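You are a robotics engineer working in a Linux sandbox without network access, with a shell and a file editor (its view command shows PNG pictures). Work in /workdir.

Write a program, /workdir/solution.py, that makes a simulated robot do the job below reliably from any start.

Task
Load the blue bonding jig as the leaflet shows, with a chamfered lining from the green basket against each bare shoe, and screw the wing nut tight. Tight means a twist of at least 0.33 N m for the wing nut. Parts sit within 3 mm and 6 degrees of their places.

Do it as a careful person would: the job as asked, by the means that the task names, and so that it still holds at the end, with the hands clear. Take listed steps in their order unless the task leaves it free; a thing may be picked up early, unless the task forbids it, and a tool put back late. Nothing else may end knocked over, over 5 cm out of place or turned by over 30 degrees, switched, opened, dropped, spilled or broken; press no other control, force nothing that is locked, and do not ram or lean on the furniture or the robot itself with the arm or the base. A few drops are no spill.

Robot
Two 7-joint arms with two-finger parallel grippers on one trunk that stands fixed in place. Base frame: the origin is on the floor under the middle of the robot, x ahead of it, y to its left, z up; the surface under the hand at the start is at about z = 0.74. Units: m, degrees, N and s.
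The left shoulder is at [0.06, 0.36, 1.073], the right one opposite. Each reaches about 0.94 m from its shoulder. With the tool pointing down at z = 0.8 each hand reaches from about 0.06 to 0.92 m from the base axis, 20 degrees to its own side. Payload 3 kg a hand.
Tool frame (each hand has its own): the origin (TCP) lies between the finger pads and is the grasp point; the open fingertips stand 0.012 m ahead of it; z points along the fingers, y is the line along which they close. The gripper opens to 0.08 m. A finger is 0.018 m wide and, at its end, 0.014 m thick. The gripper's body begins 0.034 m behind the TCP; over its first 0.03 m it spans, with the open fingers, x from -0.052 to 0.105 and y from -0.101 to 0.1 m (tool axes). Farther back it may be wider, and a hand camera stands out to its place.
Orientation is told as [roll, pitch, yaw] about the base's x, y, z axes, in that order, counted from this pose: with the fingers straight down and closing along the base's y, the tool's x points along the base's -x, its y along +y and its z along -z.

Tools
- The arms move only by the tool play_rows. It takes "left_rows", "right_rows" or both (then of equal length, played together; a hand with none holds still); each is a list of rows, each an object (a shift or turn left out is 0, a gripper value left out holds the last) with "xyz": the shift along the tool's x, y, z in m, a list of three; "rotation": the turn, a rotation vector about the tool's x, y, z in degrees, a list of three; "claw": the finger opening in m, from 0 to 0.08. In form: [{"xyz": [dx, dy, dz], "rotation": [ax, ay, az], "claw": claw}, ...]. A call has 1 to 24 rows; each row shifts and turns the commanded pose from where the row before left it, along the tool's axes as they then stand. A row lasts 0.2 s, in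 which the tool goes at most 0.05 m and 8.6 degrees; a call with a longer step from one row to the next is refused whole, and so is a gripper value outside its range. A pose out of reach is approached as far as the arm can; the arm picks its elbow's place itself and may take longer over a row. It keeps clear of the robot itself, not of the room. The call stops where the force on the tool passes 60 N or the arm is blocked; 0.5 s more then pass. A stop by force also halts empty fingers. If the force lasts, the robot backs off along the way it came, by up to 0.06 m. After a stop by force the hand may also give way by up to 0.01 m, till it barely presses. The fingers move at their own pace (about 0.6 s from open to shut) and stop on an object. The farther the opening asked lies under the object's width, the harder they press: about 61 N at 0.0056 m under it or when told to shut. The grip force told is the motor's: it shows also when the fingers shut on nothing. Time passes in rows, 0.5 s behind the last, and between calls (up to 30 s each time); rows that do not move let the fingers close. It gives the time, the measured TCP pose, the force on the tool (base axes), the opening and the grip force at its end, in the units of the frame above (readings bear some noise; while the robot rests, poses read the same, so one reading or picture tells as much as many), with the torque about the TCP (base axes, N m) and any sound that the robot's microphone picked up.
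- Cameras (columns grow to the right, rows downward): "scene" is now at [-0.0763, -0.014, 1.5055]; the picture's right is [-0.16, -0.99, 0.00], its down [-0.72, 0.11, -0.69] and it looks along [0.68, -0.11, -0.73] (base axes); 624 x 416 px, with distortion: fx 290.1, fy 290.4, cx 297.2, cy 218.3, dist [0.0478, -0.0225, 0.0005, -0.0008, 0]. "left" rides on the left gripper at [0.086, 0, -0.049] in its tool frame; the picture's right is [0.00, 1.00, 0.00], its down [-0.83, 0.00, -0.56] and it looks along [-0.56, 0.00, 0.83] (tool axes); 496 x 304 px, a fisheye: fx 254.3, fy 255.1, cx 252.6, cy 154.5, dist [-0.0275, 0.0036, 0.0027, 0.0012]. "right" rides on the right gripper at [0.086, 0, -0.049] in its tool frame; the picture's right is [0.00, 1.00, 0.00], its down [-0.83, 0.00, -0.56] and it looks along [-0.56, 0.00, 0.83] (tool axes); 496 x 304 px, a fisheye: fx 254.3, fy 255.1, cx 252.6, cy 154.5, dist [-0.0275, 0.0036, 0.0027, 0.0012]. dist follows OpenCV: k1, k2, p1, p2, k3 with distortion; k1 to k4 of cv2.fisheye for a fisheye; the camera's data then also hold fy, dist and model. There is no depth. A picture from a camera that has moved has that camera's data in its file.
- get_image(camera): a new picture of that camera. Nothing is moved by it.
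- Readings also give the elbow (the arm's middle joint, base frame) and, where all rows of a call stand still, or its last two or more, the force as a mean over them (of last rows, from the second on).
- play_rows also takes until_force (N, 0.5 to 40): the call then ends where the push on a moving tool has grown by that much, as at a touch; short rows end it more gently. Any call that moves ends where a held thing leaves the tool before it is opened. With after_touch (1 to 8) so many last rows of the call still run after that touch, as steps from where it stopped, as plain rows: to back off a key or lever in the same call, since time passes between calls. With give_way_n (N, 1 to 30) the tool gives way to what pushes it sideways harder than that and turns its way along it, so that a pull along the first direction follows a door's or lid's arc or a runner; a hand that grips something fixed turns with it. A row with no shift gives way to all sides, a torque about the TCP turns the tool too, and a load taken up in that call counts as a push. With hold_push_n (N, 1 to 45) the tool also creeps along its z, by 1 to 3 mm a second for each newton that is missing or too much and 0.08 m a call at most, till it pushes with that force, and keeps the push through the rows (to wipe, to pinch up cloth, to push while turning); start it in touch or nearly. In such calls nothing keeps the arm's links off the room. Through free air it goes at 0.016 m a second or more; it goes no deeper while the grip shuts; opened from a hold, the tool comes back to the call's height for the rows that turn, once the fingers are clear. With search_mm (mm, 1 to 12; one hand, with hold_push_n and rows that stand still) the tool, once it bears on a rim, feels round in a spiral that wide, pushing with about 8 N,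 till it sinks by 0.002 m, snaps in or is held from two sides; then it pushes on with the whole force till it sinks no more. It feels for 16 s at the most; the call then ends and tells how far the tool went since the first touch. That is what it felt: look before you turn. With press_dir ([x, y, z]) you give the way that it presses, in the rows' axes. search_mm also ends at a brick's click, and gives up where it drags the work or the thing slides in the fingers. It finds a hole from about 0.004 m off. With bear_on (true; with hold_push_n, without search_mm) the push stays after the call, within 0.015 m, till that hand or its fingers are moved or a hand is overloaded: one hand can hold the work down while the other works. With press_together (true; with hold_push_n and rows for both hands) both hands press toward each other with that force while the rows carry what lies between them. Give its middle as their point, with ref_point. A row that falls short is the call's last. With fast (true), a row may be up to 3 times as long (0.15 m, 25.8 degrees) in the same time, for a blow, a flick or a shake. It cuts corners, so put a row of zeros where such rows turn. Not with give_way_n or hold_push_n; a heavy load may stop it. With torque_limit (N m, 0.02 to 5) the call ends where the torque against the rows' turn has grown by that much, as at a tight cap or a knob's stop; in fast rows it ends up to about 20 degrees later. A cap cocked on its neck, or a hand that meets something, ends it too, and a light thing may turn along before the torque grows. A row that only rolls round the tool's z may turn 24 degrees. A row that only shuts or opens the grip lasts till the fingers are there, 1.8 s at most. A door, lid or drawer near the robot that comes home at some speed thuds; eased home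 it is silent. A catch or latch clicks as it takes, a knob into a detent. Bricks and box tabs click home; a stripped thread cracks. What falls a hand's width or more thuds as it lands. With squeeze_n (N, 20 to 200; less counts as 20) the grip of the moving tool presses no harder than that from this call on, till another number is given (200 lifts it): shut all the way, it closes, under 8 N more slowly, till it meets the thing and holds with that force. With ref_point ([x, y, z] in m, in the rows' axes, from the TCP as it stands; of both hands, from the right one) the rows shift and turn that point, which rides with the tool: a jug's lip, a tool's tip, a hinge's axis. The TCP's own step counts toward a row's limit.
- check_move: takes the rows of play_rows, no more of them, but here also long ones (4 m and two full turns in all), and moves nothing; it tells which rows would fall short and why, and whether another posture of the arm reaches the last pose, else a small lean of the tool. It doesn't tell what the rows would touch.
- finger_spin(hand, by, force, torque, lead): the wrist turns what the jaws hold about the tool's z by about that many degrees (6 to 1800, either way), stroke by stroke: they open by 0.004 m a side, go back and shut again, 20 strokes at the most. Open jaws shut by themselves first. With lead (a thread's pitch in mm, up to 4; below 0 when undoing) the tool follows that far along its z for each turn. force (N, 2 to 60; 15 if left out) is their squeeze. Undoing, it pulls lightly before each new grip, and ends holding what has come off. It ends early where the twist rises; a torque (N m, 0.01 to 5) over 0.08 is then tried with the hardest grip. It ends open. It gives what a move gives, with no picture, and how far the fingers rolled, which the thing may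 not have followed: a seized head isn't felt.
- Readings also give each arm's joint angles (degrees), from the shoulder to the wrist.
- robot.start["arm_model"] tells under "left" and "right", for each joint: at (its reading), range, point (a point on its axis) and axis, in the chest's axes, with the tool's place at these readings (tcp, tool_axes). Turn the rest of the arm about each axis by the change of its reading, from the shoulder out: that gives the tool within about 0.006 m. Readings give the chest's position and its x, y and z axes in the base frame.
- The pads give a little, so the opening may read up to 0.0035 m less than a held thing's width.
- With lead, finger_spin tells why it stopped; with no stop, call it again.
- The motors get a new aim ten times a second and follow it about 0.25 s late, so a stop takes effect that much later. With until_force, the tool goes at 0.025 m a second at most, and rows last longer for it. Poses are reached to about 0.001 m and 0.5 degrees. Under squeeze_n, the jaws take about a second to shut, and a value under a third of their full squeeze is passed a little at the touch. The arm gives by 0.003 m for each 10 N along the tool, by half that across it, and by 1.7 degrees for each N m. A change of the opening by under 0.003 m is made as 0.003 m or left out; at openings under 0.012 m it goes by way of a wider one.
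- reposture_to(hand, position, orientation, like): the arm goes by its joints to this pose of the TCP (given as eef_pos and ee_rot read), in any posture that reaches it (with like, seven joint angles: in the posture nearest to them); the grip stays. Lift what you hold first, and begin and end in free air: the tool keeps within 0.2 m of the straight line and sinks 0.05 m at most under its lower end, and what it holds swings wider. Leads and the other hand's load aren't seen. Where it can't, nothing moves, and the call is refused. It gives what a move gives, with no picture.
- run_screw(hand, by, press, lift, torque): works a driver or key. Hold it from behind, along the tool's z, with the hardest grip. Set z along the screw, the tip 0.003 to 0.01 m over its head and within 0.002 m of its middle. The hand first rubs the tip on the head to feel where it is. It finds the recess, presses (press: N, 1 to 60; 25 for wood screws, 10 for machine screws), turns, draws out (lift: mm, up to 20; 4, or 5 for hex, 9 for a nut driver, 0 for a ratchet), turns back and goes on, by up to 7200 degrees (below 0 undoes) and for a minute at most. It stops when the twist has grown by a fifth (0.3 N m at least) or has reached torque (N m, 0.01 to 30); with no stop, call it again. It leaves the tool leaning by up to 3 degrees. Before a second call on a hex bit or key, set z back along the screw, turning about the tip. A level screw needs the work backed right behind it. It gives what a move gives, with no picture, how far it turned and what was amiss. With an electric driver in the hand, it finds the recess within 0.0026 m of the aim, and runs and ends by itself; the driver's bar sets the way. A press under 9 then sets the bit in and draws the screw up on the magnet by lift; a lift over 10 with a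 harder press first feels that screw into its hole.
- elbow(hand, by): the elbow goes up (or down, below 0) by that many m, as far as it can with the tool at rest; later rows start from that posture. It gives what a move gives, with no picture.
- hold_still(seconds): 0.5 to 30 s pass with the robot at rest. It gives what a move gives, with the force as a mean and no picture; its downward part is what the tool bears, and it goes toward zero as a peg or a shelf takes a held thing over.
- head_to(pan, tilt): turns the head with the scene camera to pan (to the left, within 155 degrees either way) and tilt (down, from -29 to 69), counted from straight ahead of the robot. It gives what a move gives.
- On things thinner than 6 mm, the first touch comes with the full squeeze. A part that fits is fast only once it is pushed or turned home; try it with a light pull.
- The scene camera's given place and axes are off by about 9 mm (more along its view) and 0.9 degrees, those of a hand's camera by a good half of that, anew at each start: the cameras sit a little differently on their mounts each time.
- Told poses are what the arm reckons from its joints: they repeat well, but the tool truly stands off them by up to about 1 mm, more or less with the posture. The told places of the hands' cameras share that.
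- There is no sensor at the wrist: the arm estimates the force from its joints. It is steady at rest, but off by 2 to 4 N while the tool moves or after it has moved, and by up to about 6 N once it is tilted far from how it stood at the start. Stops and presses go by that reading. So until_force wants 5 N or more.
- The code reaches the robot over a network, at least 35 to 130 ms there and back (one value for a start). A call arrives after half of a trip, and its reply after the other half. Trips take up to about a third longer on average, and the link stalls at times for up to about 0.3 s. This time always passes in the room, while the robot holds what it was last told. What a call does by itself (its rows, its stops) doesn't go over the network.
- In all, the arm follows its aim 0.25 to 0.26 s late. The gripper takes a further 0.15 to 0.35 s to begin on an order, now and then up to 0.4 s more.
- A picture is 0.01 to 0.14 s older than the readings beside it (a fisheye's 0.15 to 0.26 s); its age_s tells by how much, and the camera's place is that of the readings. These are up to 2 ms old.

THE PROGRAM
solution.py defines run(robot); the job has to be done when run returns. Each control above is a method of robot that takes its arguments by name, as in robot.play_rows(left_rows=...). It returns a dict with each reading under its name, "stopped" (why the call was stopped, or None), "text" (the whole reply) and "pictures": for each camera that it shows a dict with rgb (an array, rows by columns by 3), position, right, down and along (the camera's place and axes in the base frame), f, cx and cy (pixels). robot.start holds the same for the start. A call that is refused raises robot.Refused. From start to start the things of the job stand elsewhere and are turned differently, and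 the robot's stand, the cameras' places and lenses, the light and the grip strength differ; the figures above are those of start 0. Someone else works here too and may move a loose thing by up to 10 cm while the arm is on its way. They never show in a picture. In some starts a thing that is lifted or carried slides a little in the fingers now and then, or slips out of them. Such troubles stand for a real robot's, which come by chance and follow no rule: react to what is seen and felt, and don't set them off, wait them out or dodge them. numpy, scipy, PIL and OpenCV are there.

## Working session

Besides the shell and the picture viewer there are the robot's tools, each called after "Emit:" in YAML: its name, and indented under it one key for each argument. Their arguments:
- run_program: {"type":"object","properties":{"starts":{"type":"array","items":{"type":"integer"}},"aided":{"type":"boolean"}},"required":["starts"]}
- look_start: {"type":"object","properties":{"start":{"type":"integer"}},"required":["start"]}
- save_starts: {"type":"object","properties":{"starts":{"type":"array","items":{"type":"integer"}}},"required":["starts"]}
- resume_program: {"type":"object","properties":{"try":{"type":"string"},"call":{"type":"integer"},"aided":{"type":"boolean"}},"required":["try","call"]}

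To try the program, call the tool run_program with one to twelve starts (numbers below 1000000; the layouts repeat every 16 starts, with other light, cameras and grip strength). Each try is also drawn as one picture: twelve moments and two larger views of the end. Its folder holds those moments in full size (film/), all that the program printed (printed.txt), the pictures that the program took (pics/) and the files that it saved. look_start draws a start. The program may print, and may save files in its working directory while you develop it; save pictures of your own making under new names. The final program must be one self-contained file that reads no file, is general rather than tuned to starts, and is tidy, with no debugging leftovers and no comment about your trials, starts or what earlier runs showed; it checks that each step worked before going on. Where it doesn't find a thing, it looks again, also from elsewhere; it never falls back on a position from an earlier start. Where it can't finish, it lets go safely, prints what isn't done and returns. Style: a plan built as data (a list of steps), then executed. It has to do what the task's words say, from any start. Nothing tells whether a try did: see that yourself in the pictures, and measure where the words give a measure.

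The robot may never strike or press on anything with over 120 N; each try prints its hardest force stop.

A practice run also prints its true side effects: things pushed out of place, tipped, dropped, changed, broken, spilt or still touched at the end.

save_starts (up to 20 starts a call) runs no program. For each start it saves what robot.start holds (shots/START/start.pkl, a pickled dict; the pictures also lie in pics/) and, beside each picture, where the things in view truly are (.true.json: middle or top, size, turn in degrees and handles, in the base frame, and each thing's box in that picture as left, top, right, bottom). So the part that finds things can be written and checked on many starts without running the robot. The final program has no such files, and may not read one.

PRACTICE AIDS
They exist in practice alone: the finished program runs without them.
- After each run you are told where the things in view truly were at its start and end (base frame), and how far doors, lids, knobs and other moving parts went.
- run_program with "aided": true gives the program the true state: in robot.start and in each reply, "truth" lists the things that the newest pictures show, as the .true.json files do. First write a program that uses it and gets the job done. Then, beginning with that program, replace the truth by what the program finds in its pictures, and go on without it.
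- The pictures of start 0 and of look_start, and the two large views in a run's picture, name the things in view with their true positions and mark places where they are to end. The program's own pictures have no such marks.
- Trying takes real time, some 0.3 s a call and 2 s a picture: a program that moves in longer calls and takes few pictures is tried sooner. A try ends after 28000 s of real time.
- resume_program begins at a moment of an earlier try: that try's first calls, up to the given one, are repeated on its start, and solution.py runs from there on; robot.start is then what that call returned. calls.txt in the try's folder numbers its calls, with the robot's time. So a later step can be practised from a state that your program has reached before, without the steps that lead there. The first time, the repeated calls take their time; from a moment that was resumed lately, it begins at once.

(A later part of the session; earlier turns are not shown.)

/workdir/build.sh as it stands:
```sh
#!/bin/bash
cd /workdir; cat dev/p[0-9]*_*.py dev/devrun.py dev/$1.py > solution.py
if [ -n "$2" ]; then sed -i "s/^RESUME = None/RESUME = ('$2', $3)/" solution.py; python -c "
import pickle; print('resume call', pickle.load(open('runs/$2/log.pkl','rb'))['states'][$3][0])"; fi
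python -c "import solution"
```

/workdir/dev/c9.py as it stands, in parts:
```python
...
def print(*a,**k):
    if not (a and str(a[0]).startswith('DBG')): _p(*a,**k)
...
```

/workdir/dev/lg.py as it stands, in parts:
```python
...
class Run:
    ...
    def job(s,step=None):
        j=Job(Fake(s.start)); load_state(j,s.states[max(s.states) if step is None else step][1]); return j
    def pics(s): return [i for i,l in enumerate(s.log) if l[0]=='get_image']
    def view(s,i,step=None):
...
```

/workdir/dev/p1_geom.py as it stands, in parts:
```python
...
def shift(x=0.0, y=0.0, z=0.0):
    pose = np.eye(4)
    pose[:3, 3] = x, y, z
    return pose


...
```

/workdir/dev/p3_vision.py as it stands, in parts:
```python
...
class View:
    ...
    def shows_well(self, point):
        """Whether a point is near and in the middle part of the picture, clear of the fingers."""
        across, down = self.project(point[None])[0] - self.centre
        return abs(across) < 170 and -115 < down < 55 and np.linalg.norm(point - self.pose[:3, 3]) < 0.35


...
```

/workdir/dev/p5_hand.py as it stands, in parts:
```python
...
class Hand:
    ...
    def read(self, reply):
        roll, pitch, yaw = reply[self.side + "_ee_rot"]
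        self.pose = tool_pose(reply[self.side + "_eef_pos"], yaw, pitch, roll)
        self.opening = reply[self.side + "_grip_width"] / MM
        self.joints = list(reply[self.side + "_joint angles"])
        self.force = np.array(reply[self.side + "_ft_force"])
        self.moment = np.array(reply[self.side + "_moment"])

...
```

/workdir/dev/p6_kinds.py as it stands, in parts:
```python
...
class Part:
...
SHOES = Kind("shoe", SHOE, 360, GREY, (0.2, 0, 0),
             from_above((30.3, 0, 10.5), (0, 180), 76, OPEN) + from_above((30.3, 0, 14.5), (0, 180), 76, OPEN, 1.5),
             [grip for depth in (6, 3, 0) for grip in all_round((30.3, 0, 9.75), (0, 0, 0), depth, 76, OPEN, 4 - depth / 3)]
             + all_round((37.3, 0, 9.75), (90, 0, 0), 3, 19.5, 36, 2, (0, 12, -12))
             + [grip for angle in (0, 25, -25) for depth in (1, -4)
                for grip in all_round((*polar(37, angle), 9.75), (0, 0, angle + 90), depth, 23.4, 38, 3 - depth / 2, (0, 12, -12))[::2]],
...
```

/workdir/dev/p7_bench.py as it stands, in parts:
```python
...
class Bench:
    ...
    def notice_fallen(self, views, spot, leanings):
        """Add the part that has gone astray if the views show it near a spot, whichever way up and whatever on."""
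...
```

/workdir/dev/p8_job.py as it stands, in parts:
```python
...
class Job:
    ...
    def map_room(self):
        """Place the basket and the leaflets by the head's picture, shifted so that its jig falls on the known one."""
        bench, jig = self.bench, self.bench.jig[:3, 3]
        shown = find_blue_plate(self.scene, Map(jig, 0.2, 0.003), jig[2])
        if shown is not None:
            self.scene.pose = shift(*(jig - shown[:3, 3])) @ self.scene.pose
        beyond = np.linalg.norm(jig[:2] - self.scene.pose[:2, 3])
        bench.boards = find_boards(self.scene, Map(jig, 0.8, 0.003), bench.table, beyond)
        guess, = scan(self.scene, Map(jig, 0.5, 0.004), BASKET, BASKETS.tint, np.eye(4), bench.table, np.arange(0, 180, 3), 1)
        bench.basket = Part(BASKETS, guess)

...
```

```bash
cd /workdir && cat dev/p6_kinds.py dev/devrun.py dev/t3.py dev/t7.py dev/lg.py sm.sh; cat dev/ed.py; cat dev/dv.py; cat dev/c21.py
```

```text
# ---------------------------------------------------------------- the parts and the plan

@dataclass(eq=False)
class Grip:
    """A hold on a part (mm, degrees)."""
    tips: np.ndarray                # the pose of the fingertips in the part's frame
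    width: float                    # the opening with the part between the pads
    opening: float                  # the opening before the grip
    cost: float
    rolls: tuple                    # sideways leans of the hand, which the part follows as the fingers shut

    @property
    def loose(self):
        return min(max(self.width + 7, 14), OPEN)

    def holds(self, opening):
        return max(self.width - 4, 0.8) < opening < self.width + 3

    def pose(self, roll=0.0):
        """The tool's pose in the part's frame."""
        return (self.tips @ turn(x=roll) if roll else self.tips) @ shift(z=-FINGERTIP * MM)


def from_above(place, yaws, width, opening, cost=0.0, pitches=(0, 8, -8, 16, -16, 24, 32), rolls=(0,)):
    """Grips on an upright part, with the fingertips' lowest corner near a place."""
    return [Grip(tool_pose((place + 6 * abs(np.sin(np.radians(pitch))) * UP) * MM, yaw, pitch),
                 width, opening, cost + 0.1 * abs(pitch), rolls) for yaw in yaws for pitch in pitches]


def all_round(place, rotation, depth, width, opening, cost, rolls=(0,)):
    """Grips from all sides of a line (the y axis after a rotation), with the fingertips reaching past it by depth."""
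    return [Grip(nudge([*place, *rotation]) @ turn(z=yaw) @ turn(y=pitch) @ shift(z=depth * MM), width, opening, cost, rolls)
            for yaw in (0, 180) for pitch in np.arange(0, 360, 7.5)]


@dataclass(eq=False)
class Kind:
    """A sort of part: how it looks, how it is gripped and how it is let go (mm, degrees)."""
    name: str
    shape: Shape
    period: int                     # it looks the same after this turn; 0 if it is round
    hues: tuple                     # the ranges of its yellowness and redness
    tint: tuple                     # weights of the tints in which it stands out from the ground
    grips: tuple = ()               # holds with which it can be put on the jig
    other_grips: tuple = ()         # holds with which it can only be moved to a better place
    entry: float = 0.0              # the height over its seat at which it can first touch the jig
    fall: float = 0.0               # the greatest height over its seat at which it may be let go
    floors: tuple = (0,)            # the heights over the table at which it is looked for
    lookalikes: tuple = ()          # changes of its pose after which it looks nearly the same
    rests: tuple = (0,)             # the tilts about its y at which it can lie after a fall
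    tilts: tuple = (0,)             # the tilts at which it may be set down, the better ones first

    def __post_init__(self):
        self.spins = np.array([turn(z=angle) for angle in range(0, 360, self.period or 15)])

    def spun(self, pose):
        """The poses at which it looks just as at this one."""
        return pose @ self.spins

    def lying(self, turned):
        """Its pose after a turn, with its middle over the origin and its lowest point on the ground."""
        return shift(*-carry(turned, self.shape.middle)[:2], -carry(turned, self.shape.points)[:, 2].min()) @ turned


@dataclass(eq=False)
class Part:
    kind: Kind
    pose: np.ndarray
    quality: float = 0.0
    tumbled: bool = False           # its height and tilt are not known from the floor that it stands on

    @property
    def middle(self):
        return carry(self.pose, self.kind.shape.middle)

    @property
    def body(self):
        return self.kind.shape, self.pose

    @property
    def cloud(self):
        return carry(self.pose, self.kind.shape.cloud)

    @property
    def freedom(self):
        """How far a fit may be expected to shift and turn it (base axes)."""
        return np.array([3, 3, 3, 4, 4, 4] if self.tumbled else [3, 3, 0.4, 0.01, 0.01, 4 if self.kind.period else 0.01])

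    def overlap(self, other):
        """The share of this part that, seen from above, lies on the other."""
        return np.mean(cKDTree(other.cloud[:, :2]).query(self.cloud[:, :2])[0] < 2 * MM)


GREY, ORANGE, BRASS = ((-0.2, 0.28), (-0.2, 0.17)), ((0.2, 0.9), (0.0, 0.45)), ((0.38, 1.7), (-0.08, 0.4))
LEANS = (0, 5, -5, 10, -10, 14, -14, 18, -18, 23, -23)


def lining_grips(places, rolls):
    """Grips on a lining's wall at these angles along it; those with its longer end before the camera cost less."""
    return [grip for angle in places for yaw in (90, -90) for z, opening, cost in ((12, 22, 0), (12, 12.5, 1.5), (14.5, 10, 4))
            for grip in from_above((*polar(51.7, angle), z), [angle + yaw], 4.5, opening,
                                   cost + abs(angle) * (0.06 if angle * yaw > 0 else 0.14), (0, 6, 12, 18, -6, -12, 24), rolls)]


SHOES = Kind("shoe", SHOE, 360, GREY, (0.2, 0, 0),
             from_above((30.3, 0, 10.5), (0, 180), 76, OPEN) + from_above((30.3, 0, 14.5), (0, 180), 76, OPEN, 1.5),
             [grip for depth in (6, 3, 0) for grip in all_round((30.3, 0, 9.75), (0, 0, 0), depth, 76, OPEN, 4 - depth / 3)]
             + all_round((37.3, 0, 9.75), (90, 0, 0), 3, 19.5, 36, 2, (0, 12, -12))
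             + [grip for angle in (0, 25, -25) for depth in (1, -4)
                for grip in all_round((*polar(37, angle), 9.75), (0, 0, angle + 90), depth, 23.4, 38, 3 - depth / 2, (0, 12, -12))[::2]],
             entry=16.1, fall=9.5, lookalikes=[shift(z=SHOE_HEIGHT * MM) @ turn(x=180)],
             rests=(0, 90, -90), tilts=(0, 30, -30, 37.5, -37.5, 90, -90, 105, -105, 180))
RINGS = Kind("clamp ring", RING, 0, GREY, (-0.4, 0, 0), from_above((0, 57.6, 7), (0, 180), 6.3, 24), entry=19.5, fall=17)
LININGS = Kind("lining", LINING, 360, ORANGE, (0, 0.6, 1.4),
               lining_grips([0], LEANS) + lining_grips([12, -12, 22, -22], LEANS[:3]), lining_grips([12, -12, 22, -22], LEANS[3:]),
               entry=19.5, fall=11.5, floors=(3,), lookalikes=[turn(z=along_arc) for along_arc in np.arange(-18, 19, 1.5)])
CONES = Kind("spreader cone", CONE, 0, GREY, (0, 0, 0), from_above((0, 0, 18.5), [0], 29.5, 44), entry=44.2, fall=20)
WASHERS = Kind("washer", WASHER, 0, GREY, (-0.2, -0.3, 0),
               from_above((0, 0, -2.5), [0], 29, 44) + from_above((0, 0, 2.1), [0], 29, 44, 4), entry=18.2, fall=9, floors=(12, 0))
BY_THE_HUB, = from_above((0, 0, 3), [0], 20.3, 36, pitches=[0])
BY_THE_WINGS, = from_above((0, 0, 8), [90], 48.6, 62, 1, pitches=[0])
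NUTS = Kind("wing nut", NUT, 180, BRASS, (0, 1.2, 0), [BY_THE_HUB, BY_THE_WINGS],
            from_above((0, 0, 3), [0], 20.3, 36) + from_above((19, 0, 15), (0, 180), 3.8, 18, 4)
            + [grip for y in (0, 4, -4) for grip in from_above((0, y, 8), [90], 48.6, 58, 1 + abs(y) / 2)], entry=14.2)
BASKETS = Kind("basket", BASKET, 180, ((-9, 9), (-9, 9)), (0, 0, 0))

CONE_SEAT, WASHER_SEAT, NUT_SEAT, THREAD_LENGTH, PITCH = 7.0, 33.3, 37.0, 10.0, 1.5
TIGHT = 0.8
ROUND_THE_JIG = [turn(z=station) for station in STATIONS]
ON_THE_WASHER = [shift(z=NUT_SEAT * MM) @ turn(z=angle) for angle in range(0, 180, 15)]

PLAN = [
    ("find the jig", "get_bearings"),
    ("find the parts", "take_stock"),
    ("put the first shoe on its pins", "load", SHOES, ROUND_THE_JIG),
    ("put the second shoe on its pins", "load", SHOES, ROUND_THE_JIG),
    ("put the third shoe on its pins", "load", SHOES, ROUND_THE_JIG),
    ("lay the clamp ring round the shoes", "load", RINGS, [shift()]),
    ("stand the first lining between a shoe and the ring", "load", LININGS, ROUND_THE_JIG),
    ("stand the second lining between a shoe and the ring", "load", LININGS, ROUND_THE_JIG),
    ("stand the third lining between a shoe and the ring", "load", LININGS, ROUND_THE_JIG),
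    ("put the spreader cone on the stud", "load", CONES, [shift(z=CONE_SEAT * MM)]),
    ("put the washer on the cone", "load", WASHERS, [shift(z=WASHER_SEAT * MM)]),
    ("start the wing nut on its thread", "start_thread", NUTS, ON_THE_WASHER),
    ("screw the wing nut tight", "tighten"),
]


import builtins
_LOG = []
def print(*a):
    line = " ".join(map(str, a)); _LOG.append(line)
    open("dbg.txt", "a").write(line + "\n")
    if not line.startswith(("DBG", "==", "   [")): builtins.print(line[:400])


class Recorder:
    def __init__(self, robot):
        self.robot, self.start, self.Refused, self.log, self.n = robot, robot.start, robot.Refused, [], 0
        self.log.append(("start", {}, self.strip(robot.start)))

    @staticmethod
    def strip(r):
        r = dict(r)
        r["pictures"] = {k: {a: (cv2.imencode(".png", b)[1] if a == "rgb" else b) for a, b in p.items()} for k, p in r.get("pictures", {}).items()}
        return r

    def __getattr__(self, name):
        def call(**kw):
            r = getattr(self.robot, name)(**kw)
            self.n += 1
            self.log.append((name, kw, self.strip(r)))
            if r.get("stopped"): print("   [%d] stopped:" % self.n, r["stopped"])
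            if name == "get_image": print("   [%d] picture" % self.n)
            odd = [l for l in r.get("text", "").splitlines() if not l.startswith(("left_", "right_", "chest", "head", "time", "taken", "left joints", "right joints", "stopped"))]
            if odd: print("   [%d]" % self.n, odd)
            return r
        return call


def dump_state(job):
    b = job.bench
    P = lambda p: p and (p.kind.name, p.pose, p.quality, p.tumbled)
    return dict(jig=b.jig, table=b.table, basket=P(b.basket), rest=b.rest, boards=b.boards, loose=[P(p) for p in b.loose], placed=[P(p) for p in b.placed],
                ground=list(b.ground), astray=P(b.astray), active=job.active and job.active.side, hands=[(h.mount, h.calibrated, h.aim, h.pose, h.opening) for h in job.hands])


def load_state(job, s):
    b = job.bench
    K = {k.name: k for k in (SHOES, RINGS, LININGS, CONES, WASHERS, NUTS, BASKETS)}
    P = lambda p: p and Part(K[p[0]], *p[1:])
    b.jig, b.table, b.basket, b.rest, b.boards, b.ground = s["jig"], s["table"], P(s["basket"]), s["rest"], s["boards"], list(s.get("ground", s.get("vacated")))
    b.astray = P(s.get("astray"))
    b.loose, b.placed = [P(p) for p in s["loose"]], [P(p) for p in s["placed"]]
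    for h, x in zip(job.hands, s["hands"]):
        h.mount, h.calibrated, h.aim, h.pose, h.opening = x
        if h.side == s["active"]: job.active = h


def unstrip(r):
    r = dict(r)
    r["pictures"] = {k: {a: (cv2.imdecode(b, -1) if a == "rgb" else b) for a, b in p.items()} for k, p in r.get("pictures", {}).items()}
    return r


RESUME = None
def run(robot):
    import pickle, time, traceback
    np.set_printoptions(precision=2, suppress=True, linewidth=170, legacy="1.25")
    rec, states, first = Recorder(robot), {}, 0
    try:
        if RESUME:
            old = pickle.load(open(f"/workdir/runs/{RESUME[0]}/log.pkl", "rb")); first = RESUME[1]
            rec.n = old["states"][first][0]; rec.log = old["log"][:rec.n + 1]; rec.start = unstrip(rec.log[0][2]); states = {k: v for k, v in old["states"].items() if k < first}
        job = Job(rec)
        if RESUME: load_state(job, old["states"][first][1])
        result = "ALL DONE"
        for i, (words, *step) in list(enumerate(PLAN))[first:]:
            states[i] = rec.n, dump_state(job)
            print("== step", i, words, "call", rec.n, "cpu", round(time.process_time()))
            if not job.carry_out(*step):
                result = "NOT DONE " + words; break
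        states[99] = rec.n, dump_state(job)
        job.withdraw()
    except Exception:
        print(traceback.format_exc()); result = "CRASH " + traceback.format_exc()[-300:]
    finally:
        pickle.dump(dict(log=rec.log, states=states), open("log.pkl", "wb"))
    print(result)


RESUME = None
def run(robot):
    import pickle, time, traceback
    np.set_printoptions(precision=2, suppress=True, linewidth=170, legacy="1.25")
    rec, states, first = Recorder(robot), {}, 0
    try:
        if RESUME:
            old = pickle.load(open(f"/workdir/runs/{RESUME[0]}/log.pkl", "rb")); first = RESUME[1]
            rec.n = old["states"][first][0]; rec.log = old["log"][:rec.n + 1]; rec.start = unstrip(rec.log[0][2]); states = {k: v for k, v in old["states"].items() if k < first}
        job = Job(rec)
        if RESUME: load_state(job, old["states"][first][1])
        result = "ALL DONE"
        rng = np.random.default_rng(int(abs(robot.start["left_eef_pos"][0]) * 1e4 + robot.start["pictures"]["left"]["f"] * 100))
        plain, drops = job.carry_to, [0]
        def carry_to(way, height):
            if way.part.kind is SHOES and height != 30 and drops[0] < 2 * (len(job.bench.placed) + 1):
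                drops[0] += 1
                b, h = job.bench, way.hand
                f = rng.uniform(0.3, 1.0)
                at = way.part.middle * (1 - f) + carry(way.seat, SHOE.middle) * f
                on_jig = b.from_stud(at) < 0.11
                for _ in range(30):
                    pitch = rng.uniform(-25, 25) if on_jig and rng.random() < 0.6 else rng.choice([-50, 50, 45, -45])
                    tool = tool_pose((*at[:2], b.table + 0.05), yaw_and_tilt(h.aim)[0] + rng.uniform(-90, 90), pitch, rng.uniform(-8, 8))
                    load = carry(way.held, SHOE.points); boxes = np.concatenate([hand_boxes(80, 0), [[load.min(0), load.max(0)]]])
                    while not (np.isfinite(crowding(tool, boxes, b.clouds(margin=7.1))) and lowest(tool, BODY_BOXES) > b.table + 0.05): tool = raised(tool, 3)
                    if h.strain(tool) < 2 and tool[2, 3] < b.table + 0.095: break
                job.travel(h, tool, load=load)
                print("DBG DROP at", as_six(inv(b.jig) @ tool)[:3], pitch)
                h.grip(OPEN); h.move(raised(h.aim, 40)); h.grip(68)
                job.check_hold(way)
            plain(way, height)
        job.carry_to = carry_to
        for i, (words, *step) in list(enumerate(PLAN))[first:5]:
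            states[i] = rec.n, dump_state(job)
            print("== step", i, words, "call", rec.n, "cpu", round(time.process_time()))
            if not job.carry_out(*step):
                result = "NOT DONE " + words; break
        states[99] = rec.n, dump_state(job)
        job.withdraw()
    except Exception:
        print(traceback.format_exc()); result = "CRASH " + traceback.format_exc()[-300:]
    finally:
        pickle.dump(dict(log=rec.log, states=states), open("log.pkl", "wb"))
    print(result)
from dv import *
exec(open('/workdir/dev/devrun.py').read()); del print
class Fake:
    def __init__(s,start): s.start=start
class Run:
    def __init__(s,name):
        s.name=name
        d=pickle.load(open(glob.glob(f'/workdir/runs/{name}/log.pkl')[0],'rb')); s.log,s.states=d['log'],d['states']
        s.start=unstrip(s.log[0][2])
    def job(s,step=None):
        j=Job(Fake(s.start)); load_state(j,s.states[max(s.states) if step is None else step][1]); return j
    def pics(s): return [i for i,l in enumerate(s.log) if l[0]=='get_image']
    def view(s,i,step=None):
        j=s.job(step); side=s.log[i][1]['camera']; r=unstrip(s.log[i][2])
        if side=='scene': return View(r['pictures'][side])
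        h=[h for h in j.hands if h.side==side][0]
        k=i
        while side+'_grip_width' not in s.log[k][2]: k-=1
        h.read(s.log[k][2])
        class R:
            def get_image(self,camera): return r
        h.robot=R(); return h.look()
    def show(s,ids,out='/workdir/v/a.png',cols=2,scale=1.6,crop=None,g=1.2):
        ims=[]
        for i in ids:
            p=list(unstrip(s.log[i][2])['pictures'].values())[0]['rgb'][:,:,::-1]
            if s.log[i][1].get('camera')!='scene': p=p[::-1,::-1]
            else: p=cv2.resize(p,(496,304))
            if crop: p=p[crop[1]:crop[3],crop[0]:crop[2]]
            p=cv2.resize(gain(p,g),None,fx=scale,fy=scale,interpolation=cv2.INTER_CUBIC); cv2.putText(p,str(i),(4,18),0,0.6,(0,255,255),2); ims.append(p)
        mont(ims,out,cols,1,False)
#!/bin/bash
# condensed debug log of a run
grep -v "picture" /workdir/runs/$1/dbg.txt | sed 's/Grip(place=//; s/, width=[^)]*)//; s/; the commanded pose.*//; s/DBG //; s/  */ /g' | cut -c1-${2:-170}
class F:
    def __init__(s,n): s.n='/workdir/dev/'+n; s.s=open(s.n).read()
    def __enter__(s): return s
    def __exit__(s,t,*a):
        if t is None: open(s.n,'w').write(s.s)
    def rep(s,a,b):
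        assert s.s.count(a)==1,(s.s.count(a),a); s.s=s.s.replace(a,b)
    def between(s,a,b,new):
        i=s.s.index(a); k=s.s.index(b,i) if b else len(s.s); s.s=s.s[:i]+new+s.s[k:]
import sys,json,glob,time,pickle,os
for f in sorted(glob.glob('/workdir/dev/p[0-9]*_*.py')): exec(compile(open(f).read(),f,'exec'))
from io_ import load,gain
from mont import mont
def draw(view,matches,scale=4,pad=12,g=1.4,dots=True):
    px=np.vstack([m.targets for m in matches if m.count]) 
    lo=np.maximum(px.min(0)-pad,0).astype(int); hi=np.minimum(px.max(0)+pad,view.rgb.shape[1::-1]).astype(int)
    im=gain(view.rgb[lo[1]:hi[1],lo[0]:hi[0],::-1],g); im=cv2.resize(im,None,fx=scale,fy=scale,interpolation=cv2.INTER_CUBIC)
    for m in matches:
        for t,n,o,w in zip(m.targets,m.normals,m.offsets,m.weights):
            p=(t-n*o-lo+0.5)*scale-0.5
            cv2.circle(im,tuple(np.round(p*8).astype(int)),5,(0,255,0) if abs(o)<0.6 and w>0.05 else (0,0,255),-1,cv2.LINE_AA,3)
    return im[::-1,::-1].copy()
def sheet(ims,out,width=1900):
    rows=[[]];w=0
    for im in ims:
        if w+im.shape[1]>width and rows[-1]: rows.append([]); w=0
        rows[-1].append(im); w+=im.shape[1]
    W=max(sum(i.shape[1] for i in r) for r in rows); H=sum(max(i.shape[0] for i in r) for r in rows)
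    c=np.zeros((H,W,3),np.uint8); y=0
    for r in rows:
        x=0
        for i in r: c[y:y+i.shape[0],x:x+i.shape[1]]=i; x+=i.shape[1]
        y+=max(i.shape[0] for i in r)
    cv2.imwrite(out,c)
np.set_printoptions(precision=2,suppress=True,linewidth=170)
exec(open('c9.py').read().split("r=Run(")[0])
ims=[]
for name in sys.argv[1:]:
    r=Run(name); seen=set()
    for i in r.pics()[1:]:
        for t in r.log[i][2].get('truth',[]):
            if 'shoe' in t['name'] and (t['tilt']>3 or t['foot_top_z'][0]>0.748):
                key=tuple(np.round(t['centre'],2)); v=r.view(i); c=np.array(t['centre'])
                if key in seen or not v.shows_well(c): continue
                seen.add(key); u=v.project(c[None])[0].astype(int)
                im=cv2.copyMakeBorder(gain(v.rgb[:,:,::-1],1.5),70,70,70,70,0)[u[1]:u[1]+140,u[0]:u[0]+140][::-1,::-1]
                im=cv2.resize(im,None,fx=2,fy=2,interpolation=cv2.INTER_CUBIC); cv2.putText(im,f"{name[9:]}/{i} t{t['tilt']} z{t['foot_top_z'][0]}",(2,14),0,.5,(0,255,255)); ims.append(im)
sheet(ims,'../v/a.png',1700)
```

```bash
cd /workdir/dev && sed -i 's/BASKET, BASKETS.tint, np.eye(4), bench.table/BASKET, BASKETS.tint, bench.table/' p8_job.py && cd .. && ./build.sh t7 && python -m pyflakes solution.py 2>&1 | head; head -30 dev/c9.py; ls runs | tail -8
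```

```text
python3.13: No module named pyflakes
from lg import *
import builtins
_p=builtins.print
def print(*a,**k):
    if not (a and str(a[0]).startswith('DBG')): _p(*a,**k)
import dv; dv.print=print
r=Run('020_start21'); j=r.job(8); b=j.bench
part=b.known(LININGS)[0]; seats=b.free_seats(LININGS,ROUND_THE_JIG)
t=time.time(); w=j.choose(LININGS,[part],seats,LININGS.pitches); print(time.time()-t,w.grip, w.hand.side, j.release(w.grip,part,w.seat@inv(w.held)))
for y in (-36,-24,-12,0,12,24,36):
    row=[]
    for x in (0,40,60,70,80,90,100):
        part.pose=b.basket.pose@shift(x=x*MM,y=y*MM,z=3.6*MM)@turn(z=5)@shift(x=-.052)
        t=time.time(); w=j.choose(LININGS,[part],seats,LININGS.pitches)
        row.append('   --    ' if w is None else '%3d/%2d/%2d'%(np.degrees(np.arctan2(w.grip.place[1],w.grip.place[0])),w.grip.place[2],w.grip.opening))
    print(y,row,round(time.time()-t,1))
023_start18
023_start23
023_start24
023_start31
024_start12
024_start3
025_start13
025_start3
```

```bash
cd /workdir/dev && cat > c22.py <<'E'
exec(open('c9.py').read().split("r=Run(")[0])
for name in sys.argv[1:]:
    r=Run(name); groups={}
    for i in r.pics()[1:]:
        if r.log[i][1]['camera']=='scene': continue
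        for t in r.log[i][2].get('truth',[]):
            if 'shoe' in t['name'] and (t['tilt']>3 or t['foot_top_z'][0]>0.748):
                key=tuple(np.round(t['centre'],3)); v=r.view(i); c=np.array(t['centre'])
                if v.shows_well(c): groups.setdefault((key,t['tilt'],t['foot_top_z'][0]),[]).append(i)
    for k,g in groups.items():
        if len(g)>1: print(name,k,g)
E
python c22.py 024_start3 024_start12
```

```text
024_start3 ((np.float64(0.454), np.float64(-0.169), np.float64(0.757)), 90, 0.737) [56, 58, 81, 83, 85]
024_start3 ((np.float64(0.519), np.float64(-0.035), np.float64(0.765)), 0, 0.755) [99, 168, 189]
024_start3 ((np.float64(0.333), np.float64(-0.13), np.float64(0.751)), 180, 0.741) [115, 117, 119]
024_start3 ((np.float64(0.382), np.float64(-0.174), np.float64(0.757)), 90, 0.737) [137, 139]
024_start3 ((np.float64(0.461), np.float64(-0.176), np.float64(0.757)), 90, 0.737) [139, 141]
024_start12 ((np.float64(0.684), np.float64(-0.189), np.float64(0.75)), 180, 0.74) [60, 78, 116, 118, 120]
024_start12 ((np.float64(0.65), np.float64(-0.009), np.float64(0.764)), 0, 0.754) [97, 140, 164, 166, 168, 170, 172]
024_start12 ((np.float64(0.621), np.float64(-0.085), np.float64(0.77)), 90, 0.754) [116, 120, 138, 140, 142]
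024_start12 ((np.float64(0.671), np.float64(-0.257), np.float64(0.757)), 90, 0.732) [158, 179]
024_start12 ((np.float64(0.706), np.float64(-0.234), np.float64(0.766)), 90, 0.729) [158, 177, 179]
```

```bash
cd /workdir/dev && cat > c23.py <<'E'
from lg import *
for name,c,ids in [('024_start3',(0.454,-0.169,0.757),[56,58,81]),('024_start3',(0.333,-0.13,0.751),[115,117,119]),('024_start12',(0.621,-0.085,0.77),[116,120,138]),('024_start12',(0.706,-0.234,0.766),[158,177,179])]:
    r=Run(name); j=r.job(2); b=j.bench
    b.astray=Part(SHOES,shift(*c)); b.loose=[p for p in b.loose if p.kind is not SHOES]
    vs=[r.view(i) for i in ids]
    t=time.time(); b.notice_fallen(vs,np.r_[c[0]+0.02,c[1]-0.03,b.table],[np.eye(4)]); print(name,c,time.time()-t)
E
python c23.py
```

```text
DBG fallen 1.69 [ 425. -227.  750.] 0; 1.56 [ 454. -170.  756.] 90; 1.13 [ 454. -170.  761.] 90;
024_start3 (0.454, -0.169, 0.757) 4.691407203674316
DBG fallen 1.37 [ 333. -130.  750.] 176; 0.96 [ 331. -125.  751.] 3; 0.82 [ 332. -132.  752.] 3;
024_start3 (0.333, -0.13, 0.751) 4.566421270370483
DBG fallen 1.61 [649.  -9. 764.] 2; 1.42 [621. -88. 771.] 91; 0.90 [ 629. -116.  773.] 88;
024_start12 (0.621, -0.085, 0.77) 5.771376371383667
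DBG fallen 1.22 [ 676. -255.  760.] 89; 0.95 [ 737. -357.  760.] 88; 0.89 [ 794. -174.  758.] 177;
024_start12 (0.706, -0.234, 0.766) 4.585840702056885
```

Emit:
run_program:
  starts: [3,13]
  aided: true

```text
start 3: the program ran to its end; ended at 567 s after 314 calls; force stops 0; side effects: none; picture: runs/026_start3/film.png
truly, at the start (base frame, m): clamp ring middle [0.567, -0.209, 0.748], turned 20.0 degrees; spreader cone middle [0.651, 0.012, 0.754], turned 90.0 degrees; chamfered lining middle [0.494, 0.206, 0.754], turned -22.0 degrees; bare clutch shoe middle [0.37, -0.128, 0.751], turned -116.0 degrees; chamfered lining middle [0.549, 0.201, 0.754], turned -15.0 degrees; bare clutch shoe middle [0.424, -0.227, 0.751], turned -97.0 degrees; chamfered lining middle [0.599, 0.176, 0.754], turned -8.0 degrees; bare clutch shoe middle [0.33, -0.221, 0.751], turned -162.0 degrees; thick washer middle [0.341, 0.02, 0.755], turned 89.0 degrees; wing nut middle [0.695, -0.064, 0.752], turned 39.0 degrees; green basket middle [0.55, 0.195, 0.779], turned -16.0 degrees; leaflet middle [0.851, 0.004, 0.873], turned -87.0 degrees; red-taped bundle middle [0.496, -0.36, 0.751], turned 79.0 degrees; washer rest middle [0.341, 0.02, 0.747], turned -91.0 degrees; blue-taped bundle middle [0.617, -0.41, 0.751], turned -99.0 degrees
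truly, at the end (base frame, m): clamp ring middle [0.567, -0.209, 0.748], turned 20.0 degrees; spreader cone middle [0.651, 0.012, 0.754], turned 90.0 degrees; chamfered lining middle [0.494, 0.206, 0.754], turned -22.0 degrees; bare clutch shoe middle [0.387, -0.187, 0.751], turned 86.0 degrees; chamfered lining middle [0.549, 0.201, 0.754], turned -15.0 degrees; bare clutch shoe middle [0.518, 0.021, 0.765], turned 61.0 degrees; chamfered lining middle [0.599, 0.176, 0.754], turned -8.0 degrees; bare clutch shoe middle [0.519, -0.036, 0.765], turned -59.0 degrees; thick washer middle [0.341, 0.02, 0.755], turned 89.0 degrees; wing nut middle [0.695, -0.064, 0.752], turned 39.0 degrees; red-taped bundle middle [0.496, -0.36, 0.751], turned 79.0 degrees; brown mailer left inner wall middle [0.456, -0.461, 0.742], turned to 0.0 degrees (shut 90.0, open 0.0); blue-taped bundle middle [0.617, -0.41, 0.751], turned -99.0 degrees; brown mailer left wall top middle [0.457, -0.492, 0.742], turned to 0.0 degrees (shut 90.0, open 0.0); brown mailer left outer wall middle [0.457, -0.523, 0.742], turned to 0.0 degrees (shut 90.0, open 0.0); brown mailer left front ear middle [0.371, -0.53, 0.742], turned to -0.0 degrees (shut 90.0, open 0.0)
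truly, parts that move: brown mailer front wall turns from 90 (shut) to 0 (open) degrees: 0 at the start, 0 to 0 on the way, 0 at the end; brown mailer right front ear turns from 90 (shut) to 0 (open) degrees: -0 at the start, -0 to -0 on the way, -0 at the end; brown mailer left front ear turns from 90 (shut) to 0 (open) degrees: -0 at the start, -0 to -0 on the way, -0 at the end; brown mailer right outer wall turns from 90 (shut) to 0 (open) degrees: 0 at the start, 0 to 0 on the way, 0 at the end; brown mailer left outer wall turns from 90 (shut) to 0 (open) degrees: 0 at the start, 0 to 0 on the way, 0 at the end; brown mailer left inner wall turns from 90 (shut) to 0 (open) degrees: 0 at the start, 0 to 0 on the way, 0 at the end; brown mailer left wall top turns from 90 (shut) to 0 (open) degrees: 0 at the start, 0 to 0 on the way, 0 at the end
Trouble: the shoe slipped from the fingers.
Trouble: the shoe slipped from the fingers.
Trouble: the shoe slipped from the fingers.
Trouble: the fingers met something at the shoe.
Trouble: the shoe slipped from the fingers.
Trouble: the fingers met something at the shoe.
Trouble: the right arm was held up: the arm fell short.
Trouble: the right arm was held up: the arm fell short.
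Trouble: the right arm was held up: the arm fell short.
Trouble: the right arm was held up: the arm fell short.
Trouble: the right arm was held up: the arm fell short.
Trouble: the right arm was held up: the arm fell short.
Trouble: the right arm was held up: the arm fell short.
Trouble: the right arm was held up: the arm fell short.
Trouble: the right arm was held up: the arm fell short.
Trouble: the right arm was held up: the arm fell short.
Trouble: the right arm was held up: the arm fell short.
Trouble: the right arm was held up: the arm fell short.
Trouble: the right arm was held up: the arm fell short.
NOT DONE put the third shoe on its pins

start 13: the program ran to its end; ended at 908 s after 423 calls; force stops 0; side effects: none; picture: runs/026_start13/film.png
truly, at the start (base frame, m): clamp ring middle [0.836, -0.004, 0.752], turned -117.0 degrees; spreader cone middle [0.659, 0.195, 0.759], turned 93.0 degrees; chamfered lining middle [0.391, 0.173, 0.758], turned 41.0 degrees; bare clutch shoe middle [0.649, -0.043, 0.755], turned 115.0 degrees; chamfered lining middle [0.421, 0.22, 0.758], turned 48.0 degrees; bare clutch shoe middle [0.698, -0.12, 0.755], turned -42.0 degrees; chamfered lining middle [0.465, 0.254, 0.758], turned 55.0 degrees; bare clutch shoe middle [0.766, -0.158, 0.755], turned -41.0 degrees; thick washer middle [0.496, 0.045, 0.759], turned 129.0 degrees; wing nut middle [0.735, 0.135, 0.757], turned 8.0 degrees; green basket middle [0.425, 0.218, 0.783], turned 47.0 degrees; washer rest middle [0.496, 0.045, 0.751], turned -51.0 degrees
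truly, at the end (base frame, m): clamp ring middle [0.836, -0.004, 0.752], turned -117.0 degrees; spreader cone middle [0.659, 0.194, 0.759], turned 93.0 degrees; chamfered lining middle [0.38, 0.168, 0.758], turned 40.0 degrees; bare clutch shoe middle [0.625, 0.109, 0.769], turned 108.0 degrees; chamfered lining middle [0.412, 0.217, 0.758], turned 49.0 degrees; bare clutch shoe middle [0.667, 0.071, 0.769], turned -12.0 degrees; chamfered lining middle [0.453, 0.249, 0.758], turned 52.0 degrees; bare clutch shoe middle [0.614, 0.054, 0.769], turned -131.0 degrees; thick washer middle [0.495, 0.046, 0.759], turned 126.0 degrees; wing nut middle [0.735, 0.135, 0.757], turned 8.0 degrees; door middle [0.332, 1.067, 1.004], turned to 0.0 degrees (shut 0.0, open 100.0)
truly, parts that move: door lever turns from 0 (shut) to 40 (open) degrees: -0 at the start, -0 to -0 on the way, -0 at the end; door turns from 0 (shut) to 100 (open) degrees: 0 at the start, 0 to 0 on the way, 0 at the end; brown mailer left inner wall turns from 90 (shut) to 0 (open) degrees: 0 at the start, 0 to 0 on the way, 0 at the end; brown mailer left wall top turns from 90 (shut) to 0 (open) degrees: 0 at the start, 0 to 0 on the way, 0 at the end; brown mailer left outer wall turns from 90 (shut) to 0 (open) degrees: 0 at the start, 0 to 0 on the way, 0 at the end; brown mailer left front ear turns from 90 (shut) to 0 (open) degrees: -0 at the start, -0 to -0 on the way, -0 at the end; brown mailer left back ear turns from 90 (shut) to 0 (open) degrees: 0 at the start, 0 to 0 on the way, 0 at the end
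Trouble: the shoe slipped from the fingers.
Trouble: the shoe slipped from the fingers.
Trouble: the shoe slipped from the fingers.
Trouble: the shoe slipped from the fingers.
Trouble: the fingers met something at the shoe.
Trouble: the shoe slipped from the fingers.
Trouble: the shoe slipped from the fingers.
Trouble: the left arm was held up: stopped in row 5 (left hand): the held thing left the tool; the commanded pose is now the measured one.
ALL DONE
```

```bash
cd /workdir && ./sm.sh 026_start3 200 | grep -v "survey\|^held\|width" | head -150
```

```text
== step 0 find the jig call 0 cpu 1
== step 1 find the parts call 3 cpu 1
calibrated right 5 [-1.55 -3.48 -1.59 0.13 0.49 0.31] [502.23 -7.97 754.47 -0.16 0. 0.64]
== step 2 put the first shoe on its pins call 23 cpu 29
choose 0.5 right [30.3 0. 10.5] 80.0 lean 0 0 0 0
again shoe 1.46 [-1.18 0.39 0. -0. -0. 0.84]
close 0.78 504 [ 1.03 0.79 -0.35 -0. -0. -0.32]
grasp off [-0.13 -0.35 0.64 -0.1 0.1 0.15] 0.0
DROP at [-11.72 -82.86 36.6 ] 11.81779730400558
Trouble: the shoe slipped from the fingers.
fallen 1.57 [ 463. -197. 750.] 2; 1.55 [ 463. -197. 750.] 2; 0.51 [435. -51. 767.] 89;
choose 0.7 right [30.3 0. 10.5] 80.0 lean 0 0 0 0
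again shoe 1.46 [-0.39 0.12 0.09 0. -0. 0.25]
close 0.78 504 [-0.03 -0.29 -0.39 0. -0. 0.07]
grasp off [ 0.11 0.5 0.51 -0. -0. -0.26] 0.0
DROP at [-21.25 -50.67 45.6 ] -1.0805677798802549
Trouble: the shoe slipped from the fingers.
fallen 1.25 [ 441. -165. 750.] 2; 1.24 [ 445. -165. 751.] 178; 0.53 [ 514. -186. 757.] 91;
choose 0.7 right [30.3 0. 10.5] 80.0 lean 0 0 0 0
again shoe 1.51 [ 0.27 0.24 19.42 -179.25 16.4 -0. ]
choose 2.6 right [30.3 0. 12.15] 80.0 lean 0 0 16 16
again shoe 1.53 [ 0. -0.93 0.25 0. -0. 1.41]
close 0.8 504 [ 0.07 0.24 -0.03 0. -0. -0.2 ]
grasp off [-0.09 0.01 0.62 0.01 0.1 -0.05] 0.0
line up [ 0.23 -0.21 -0.73 -0. 0.01 -0.17] [-0.33 -0.1 -0.09 -0.06 0.65 -0.39]
lowered 1.78125 0.0 2.008960407459348 [-0.9 -0.6 -1. ]
seated shoe 0.85 [ 0.44 -0.01 2.18 0.51 0.57 -0.14] 1.9390283446593342 0.7787130368283314
== step 3 put the second shoe on its pins call 88 cpu 42
choose 4.0 right [30.3 0. 15.34] 80.0 lean 0 0 8 8
again shoe 1.48 [ 1.7 0.7 -0.04 -0. 0. -0.07]
close 0.8 504 [-0.75 -0.08 -0.12 -0. -0. -0.01]
grasp off [ 0.34 -0.2 0.23 0.04 -0.1 0.44] 0.0
DROP at [ -37.81 -115.21 45.6 ] 45
Trouble: the shoe slipped from the fingers.
fallen 1.67 [ 444. -188. 751.] 178; 1.54 [ 447. -128. 751.] 1; 1.51 [ 447. -128. 751.] 1;
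choose 11.0 right [30.3 0. 9.75] 80.0 lean 180 105 45 30
again shoe 0.34 [ 0.25 -3.74 -0.05 0. -0. -11.31]
fallen 1.57 [ 447. -128. 751.] 2; 1.55 [ 447. -128. 751.] 1; 1.04 [ 451. -134. 751.] 2;
choose 9.1 right [31.45 -0. 12.52] 80.0 lean 178 105 21 53
again shoe 1.56 [-0.27 0.67 0.76 1.22 1.2 -0.62]
close 0.88 509 [ 0.29 0.02 0.02 -0.31 0.02 -0.18]
 [127] stopped: stopped in row 7 (right hand): the force on the tool changed by as much as was asked
grasp off [ -4.76 0.13 -13.09 0.17 0.16 -0.31] 13.924000331625885
Trouble: the fingers met something at the shoe.
fallen 1.55 [ 445. -188. 750.] 177; 1.10 [ 439. -188. 750.] 2; 0.68 [ 436. -109. 761.] 89;
choose 2.8 right [ 33.53 -15.64 8.75] 38 lean 0 0 0 0
again shoe 1.59 [ 0.05 0.19 0.25 -0. 0. -0.64]
close 0.83 496 [ 0.17 0.2 -0.25 0. 0. -0.22]
grasp off [ 0.41 -0.61 -0.38 0.3 0.4 0.12] 0.0
fallen 1.50 [ 338. -113. 750.] 1; 1.15 [ 340. -117. 751.] 1; 1.11 [ 343. -120. 751.] 179;
choose 1.1 right [30.3 0. 10.5] 80.0 lean 0 0 0 0
again shoe 1.41 [ 0.22 -0.62 0.12 0. 0. 0.28]
close 0.73 504 [ 0.46 0.12 -0.35 0. -0. 0.07]
grasp off [ 0.83 -0.17 -0.36 0.1 0.2 0.2 ] 0.0
DROP at [-105.41 -56.4 51.6 ] 50
Trouble: the shoe slipped from the fingers.
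fallen 1.45 [357. -45. 756.] 91; 1.44 [356. -45. 757.] 90; 0.85 [354. -48. 759.] 95;
choose 12.0 right [31.45 -0. 12.52] 80.0 lean 177 105 19 53
again shoe 1.56 [ 0.29 0.53 0.61 0.81 2.09 -1.14]
close 0.85 509 [-0.39 0.01 0.55 -0.68 0.36 -0.13]
 [188] stopped: stopped in row 8 (right hand): the force on the tool changed by as much as was asked
grasp off [ -4.95 -0.9 -12.37 -0.25 0.06 -0.31] 13.32377648321048
Trouble: the fingers met something at the shoe.
fallen 1.54 [ 446. -188. 750.] 179; 1.52 [ 446. -188. 750.] 179; 1.12 [ 439. -188. 750.] 1;
choose 6.4 right [34.54 0. 5.51] 80.0 lean 91 30 46 15
again shoe 1.44 [-0.62 0.12 -0.25 0.02 0.46 0.31]
close 0.78 511 [-0.28 0.13 0.2 -0.03 -0.06 0.08]
grasp off [-0.86 0.84 -1.25 0.01 0.02 -0. ] 0.0
fallen 1.45 [ 339. -115. 749.] 2; 1.09 [ 337. -114. 749.] 3; 0.87 [ 330. -115. 750.] 176;
choose 0.8 right [30.3 0. 10.5] 80.0 lean 2 0 2 0
again shoe 1.43 [-0.15 0.17 1.24 -0.13 0.34 0.55]
close 0.79 557 [-0.13 0.12 -0.35 -0.54 -0.48 -0.53]
grasp off [-0. -0.36 0.45 -0.01 0.15 0.05] 0.0
line up [-0.07 -0.19 -0.49 -0.06 0.05 -0.11] [-0.51 0.13 -0. 0.08 -0.66 0.1 ]
lowered 0.0 0.0 1.454586722986595 [-0.1 0.1 2.7]
seated shoe 0.78 [-0.36 0.15 0.17 -0.28 -1.43 0.11] 1.1869821298423957 1.4625215959784672
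== step 4 put the third shoe on its pins call 236 cpu 135
choose 14.5 right [30.3 0. 9.75] 80.0 lean 179 105 37 38
again shoe 1.69 [ 0.7 0.08 -1.56 0.76 -1.08 -0.55]
close 0.82 472 [-0.08 -0.4 0.46 0.07 0.07 0.06]
grasp off [-0.1 0.3 -0.61 -0.18 0.01 0.24] 0.0
 [256] ['right hand out of reach, approached as far as the arm can: row 9 (row 9: joint 6, 7 at its end (1 is at the shoulder); short by 0.013 m and 4.0 degrees)']
 [257] ['right hand out of reach, approached as far as the arm can: row 1 (row 1: joint 6, 7 at its end (1 is at the shoulder); short by 0.028 m and 0.0 degrees)']
Trouble: the right arm was held up: the arm fell short.
 [261] ['right hand out of reach, approached as far as the arm can: row 1 (row 1: joint 6, 7 at its end (1 is at the shoulder); short by 0.018 m and 6.0 degrees)']
 [262] ['right hand out of reach, approached as far as the arm can: row 1 (row 1: joint 6, 7 at its end (1 is at the shoulder); short by 0.027 m and 0.0 degrees)']
Trouble: the right arm was held up: the arm fell short.
 [266] ['right hand out of reach, approached as far as the arm can: row 1 (row 1: joint 6, 7 at its end (1 is at the shoulder); short by 0.019 m and 6.0 degrees)']
 [267] ['right hand out of reach, approached as far as the arm can: row 1 (row 1: joint 6, 7 at its end (1 is at the shoulder); short by 0.038 m and 0.0 degrees)']
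Trouble: the right arm was held up: the arm fell short.
 [271] ['right hand out of reach, approached as far as the arm can: row 1 (row 1: joint 6, 7 at its end (1 is at the shoulder); short by 0.015 m and 5.0 degrees)']
 [272] ['right hand out of reach, approached as far as the arm can: row 1 (row 1: joint 6, 7 at its end (1 is at the shoulder); short by 0.034 m and 0.0 degrees)']
Trouble: the right arm was held up: the arm fell short.
 [276] ['right hand out of reach, approached as far as the arm can: row 1 (row 1: joint 6, 7 at its end (1 is at the shoulder); short by 0.015 m and 5.0 degrees)']
 [277] ['right hand out of reach, approached as far as the arm can: row 1 (row 1: joint 6, 7 at its end (1 is at the shoulder); short by 0.03 m and 0.0 degrees)']
Trouble: the right arm was held up: the arm fell short.
 [281] ['right hand out of reach, approached as far as the arm can: row 1 (row 1: joint 6, 7 at its end (1 is at the shoulder); short by 0.017 m and 6.0 degrees)']
 [282] ['right hand out of reach, approached as far as the arm can: row 1 (row 1: joint 6, 7 at its end (1 is at the shoulder); short by 0.028 m and 0.0 degrees)']
Trouble: the right arm was held up: the arm fell short.
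 [285] ['right hand out of reach, approached as far as the arm can: row 1 (row 1: joint 6, 7 at its end (1 is at the shoulder); short by 0.006 m and 0.0 degrees)']
 [286] ['right hand out of reach, approached as far as the arm can: row 1 (row 1: joint 6, 7 at its end (1 is at the shoulder); short by 0.015 m and 5.0 degrees)']
 [287] ['right hand out of reach, approached as far as the arm can: row 1 (row 1: joint 6, 7 at its end (1 is at the shoulder); short by 0.027 m and 0.0 degrees)']
Trouble: the right arm was held up: the arm fell short.
 [291] ['right hand out of reach, approached as far as the arm can: row 1 (row 1: joint 6, 7 at its end (1 is at the shoulder); short by 0.017 m and 6.0 degrees)']
 [292] ['right hand out of reach, approached as far as the arm can: row 1 (row 1: joint 6, 7 at its end (1 is at the shoulder); short by 0.024 m and 0.0 degrees)']
Trouble: the right arm was held up: the arm fell short.
 [296] ['right hand out of reach, approached as far as the arm can: row 1 (row 1: joint 6, 7 at its end (1 is at the shoulder); short by 0.016 m and 6.0 degrees)']
 [297] ['right hand out of reach, approached as far as the arm can: row 1 (row 1: joint 6, 7 at its end (1 is at the shoulder); short by 0.022 m and 0.0 degrees)']
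Trouble: the right arm was held up: the arm fell short.
 [301] ['right hand out of reach, approached as far as the arm can: row 1 (row 1: joint 6, 7 at its end (1 is at the shoulder); short by 0.016 m and 6.0 degrees)']
 [302] ['right hand out of reach, approached as far as the arm can: row 1 (row 1: joint 6, 7 at its end (1 is at the shoulder); short by 0.018 m and 0.0 degrees)']
Trouble: the right arm was held up: the arm fell short.
 [306] ['right hand out of reach, approached as far as the arm can: row 1 (row 1: joint 6, 7 at its end (1 is at the shoulder); short by 0.029 m and 7.0 degrees)']
Trouble: the right arm was held up: the arm fell short.
 [310] ['right hand out of reach, approached as far as the arm can: row 1 (row 1: joint 6, 7 at its end (1 is at the shoulder); short by 0.029 m and 7.0 degrees)']
Trouble: the right arm was held up: the arm fell short.
 [314] ['right hand out of reach, approached as far as the arm can: row 1 (row 1: joint 6, 7 at its end (1 is at the shoulder); short by 0.027 m and 6.0 degrees)']
Trouble: the right arm was held up: the arm fell short.
NOT DONE put the third shoe on its pins
```

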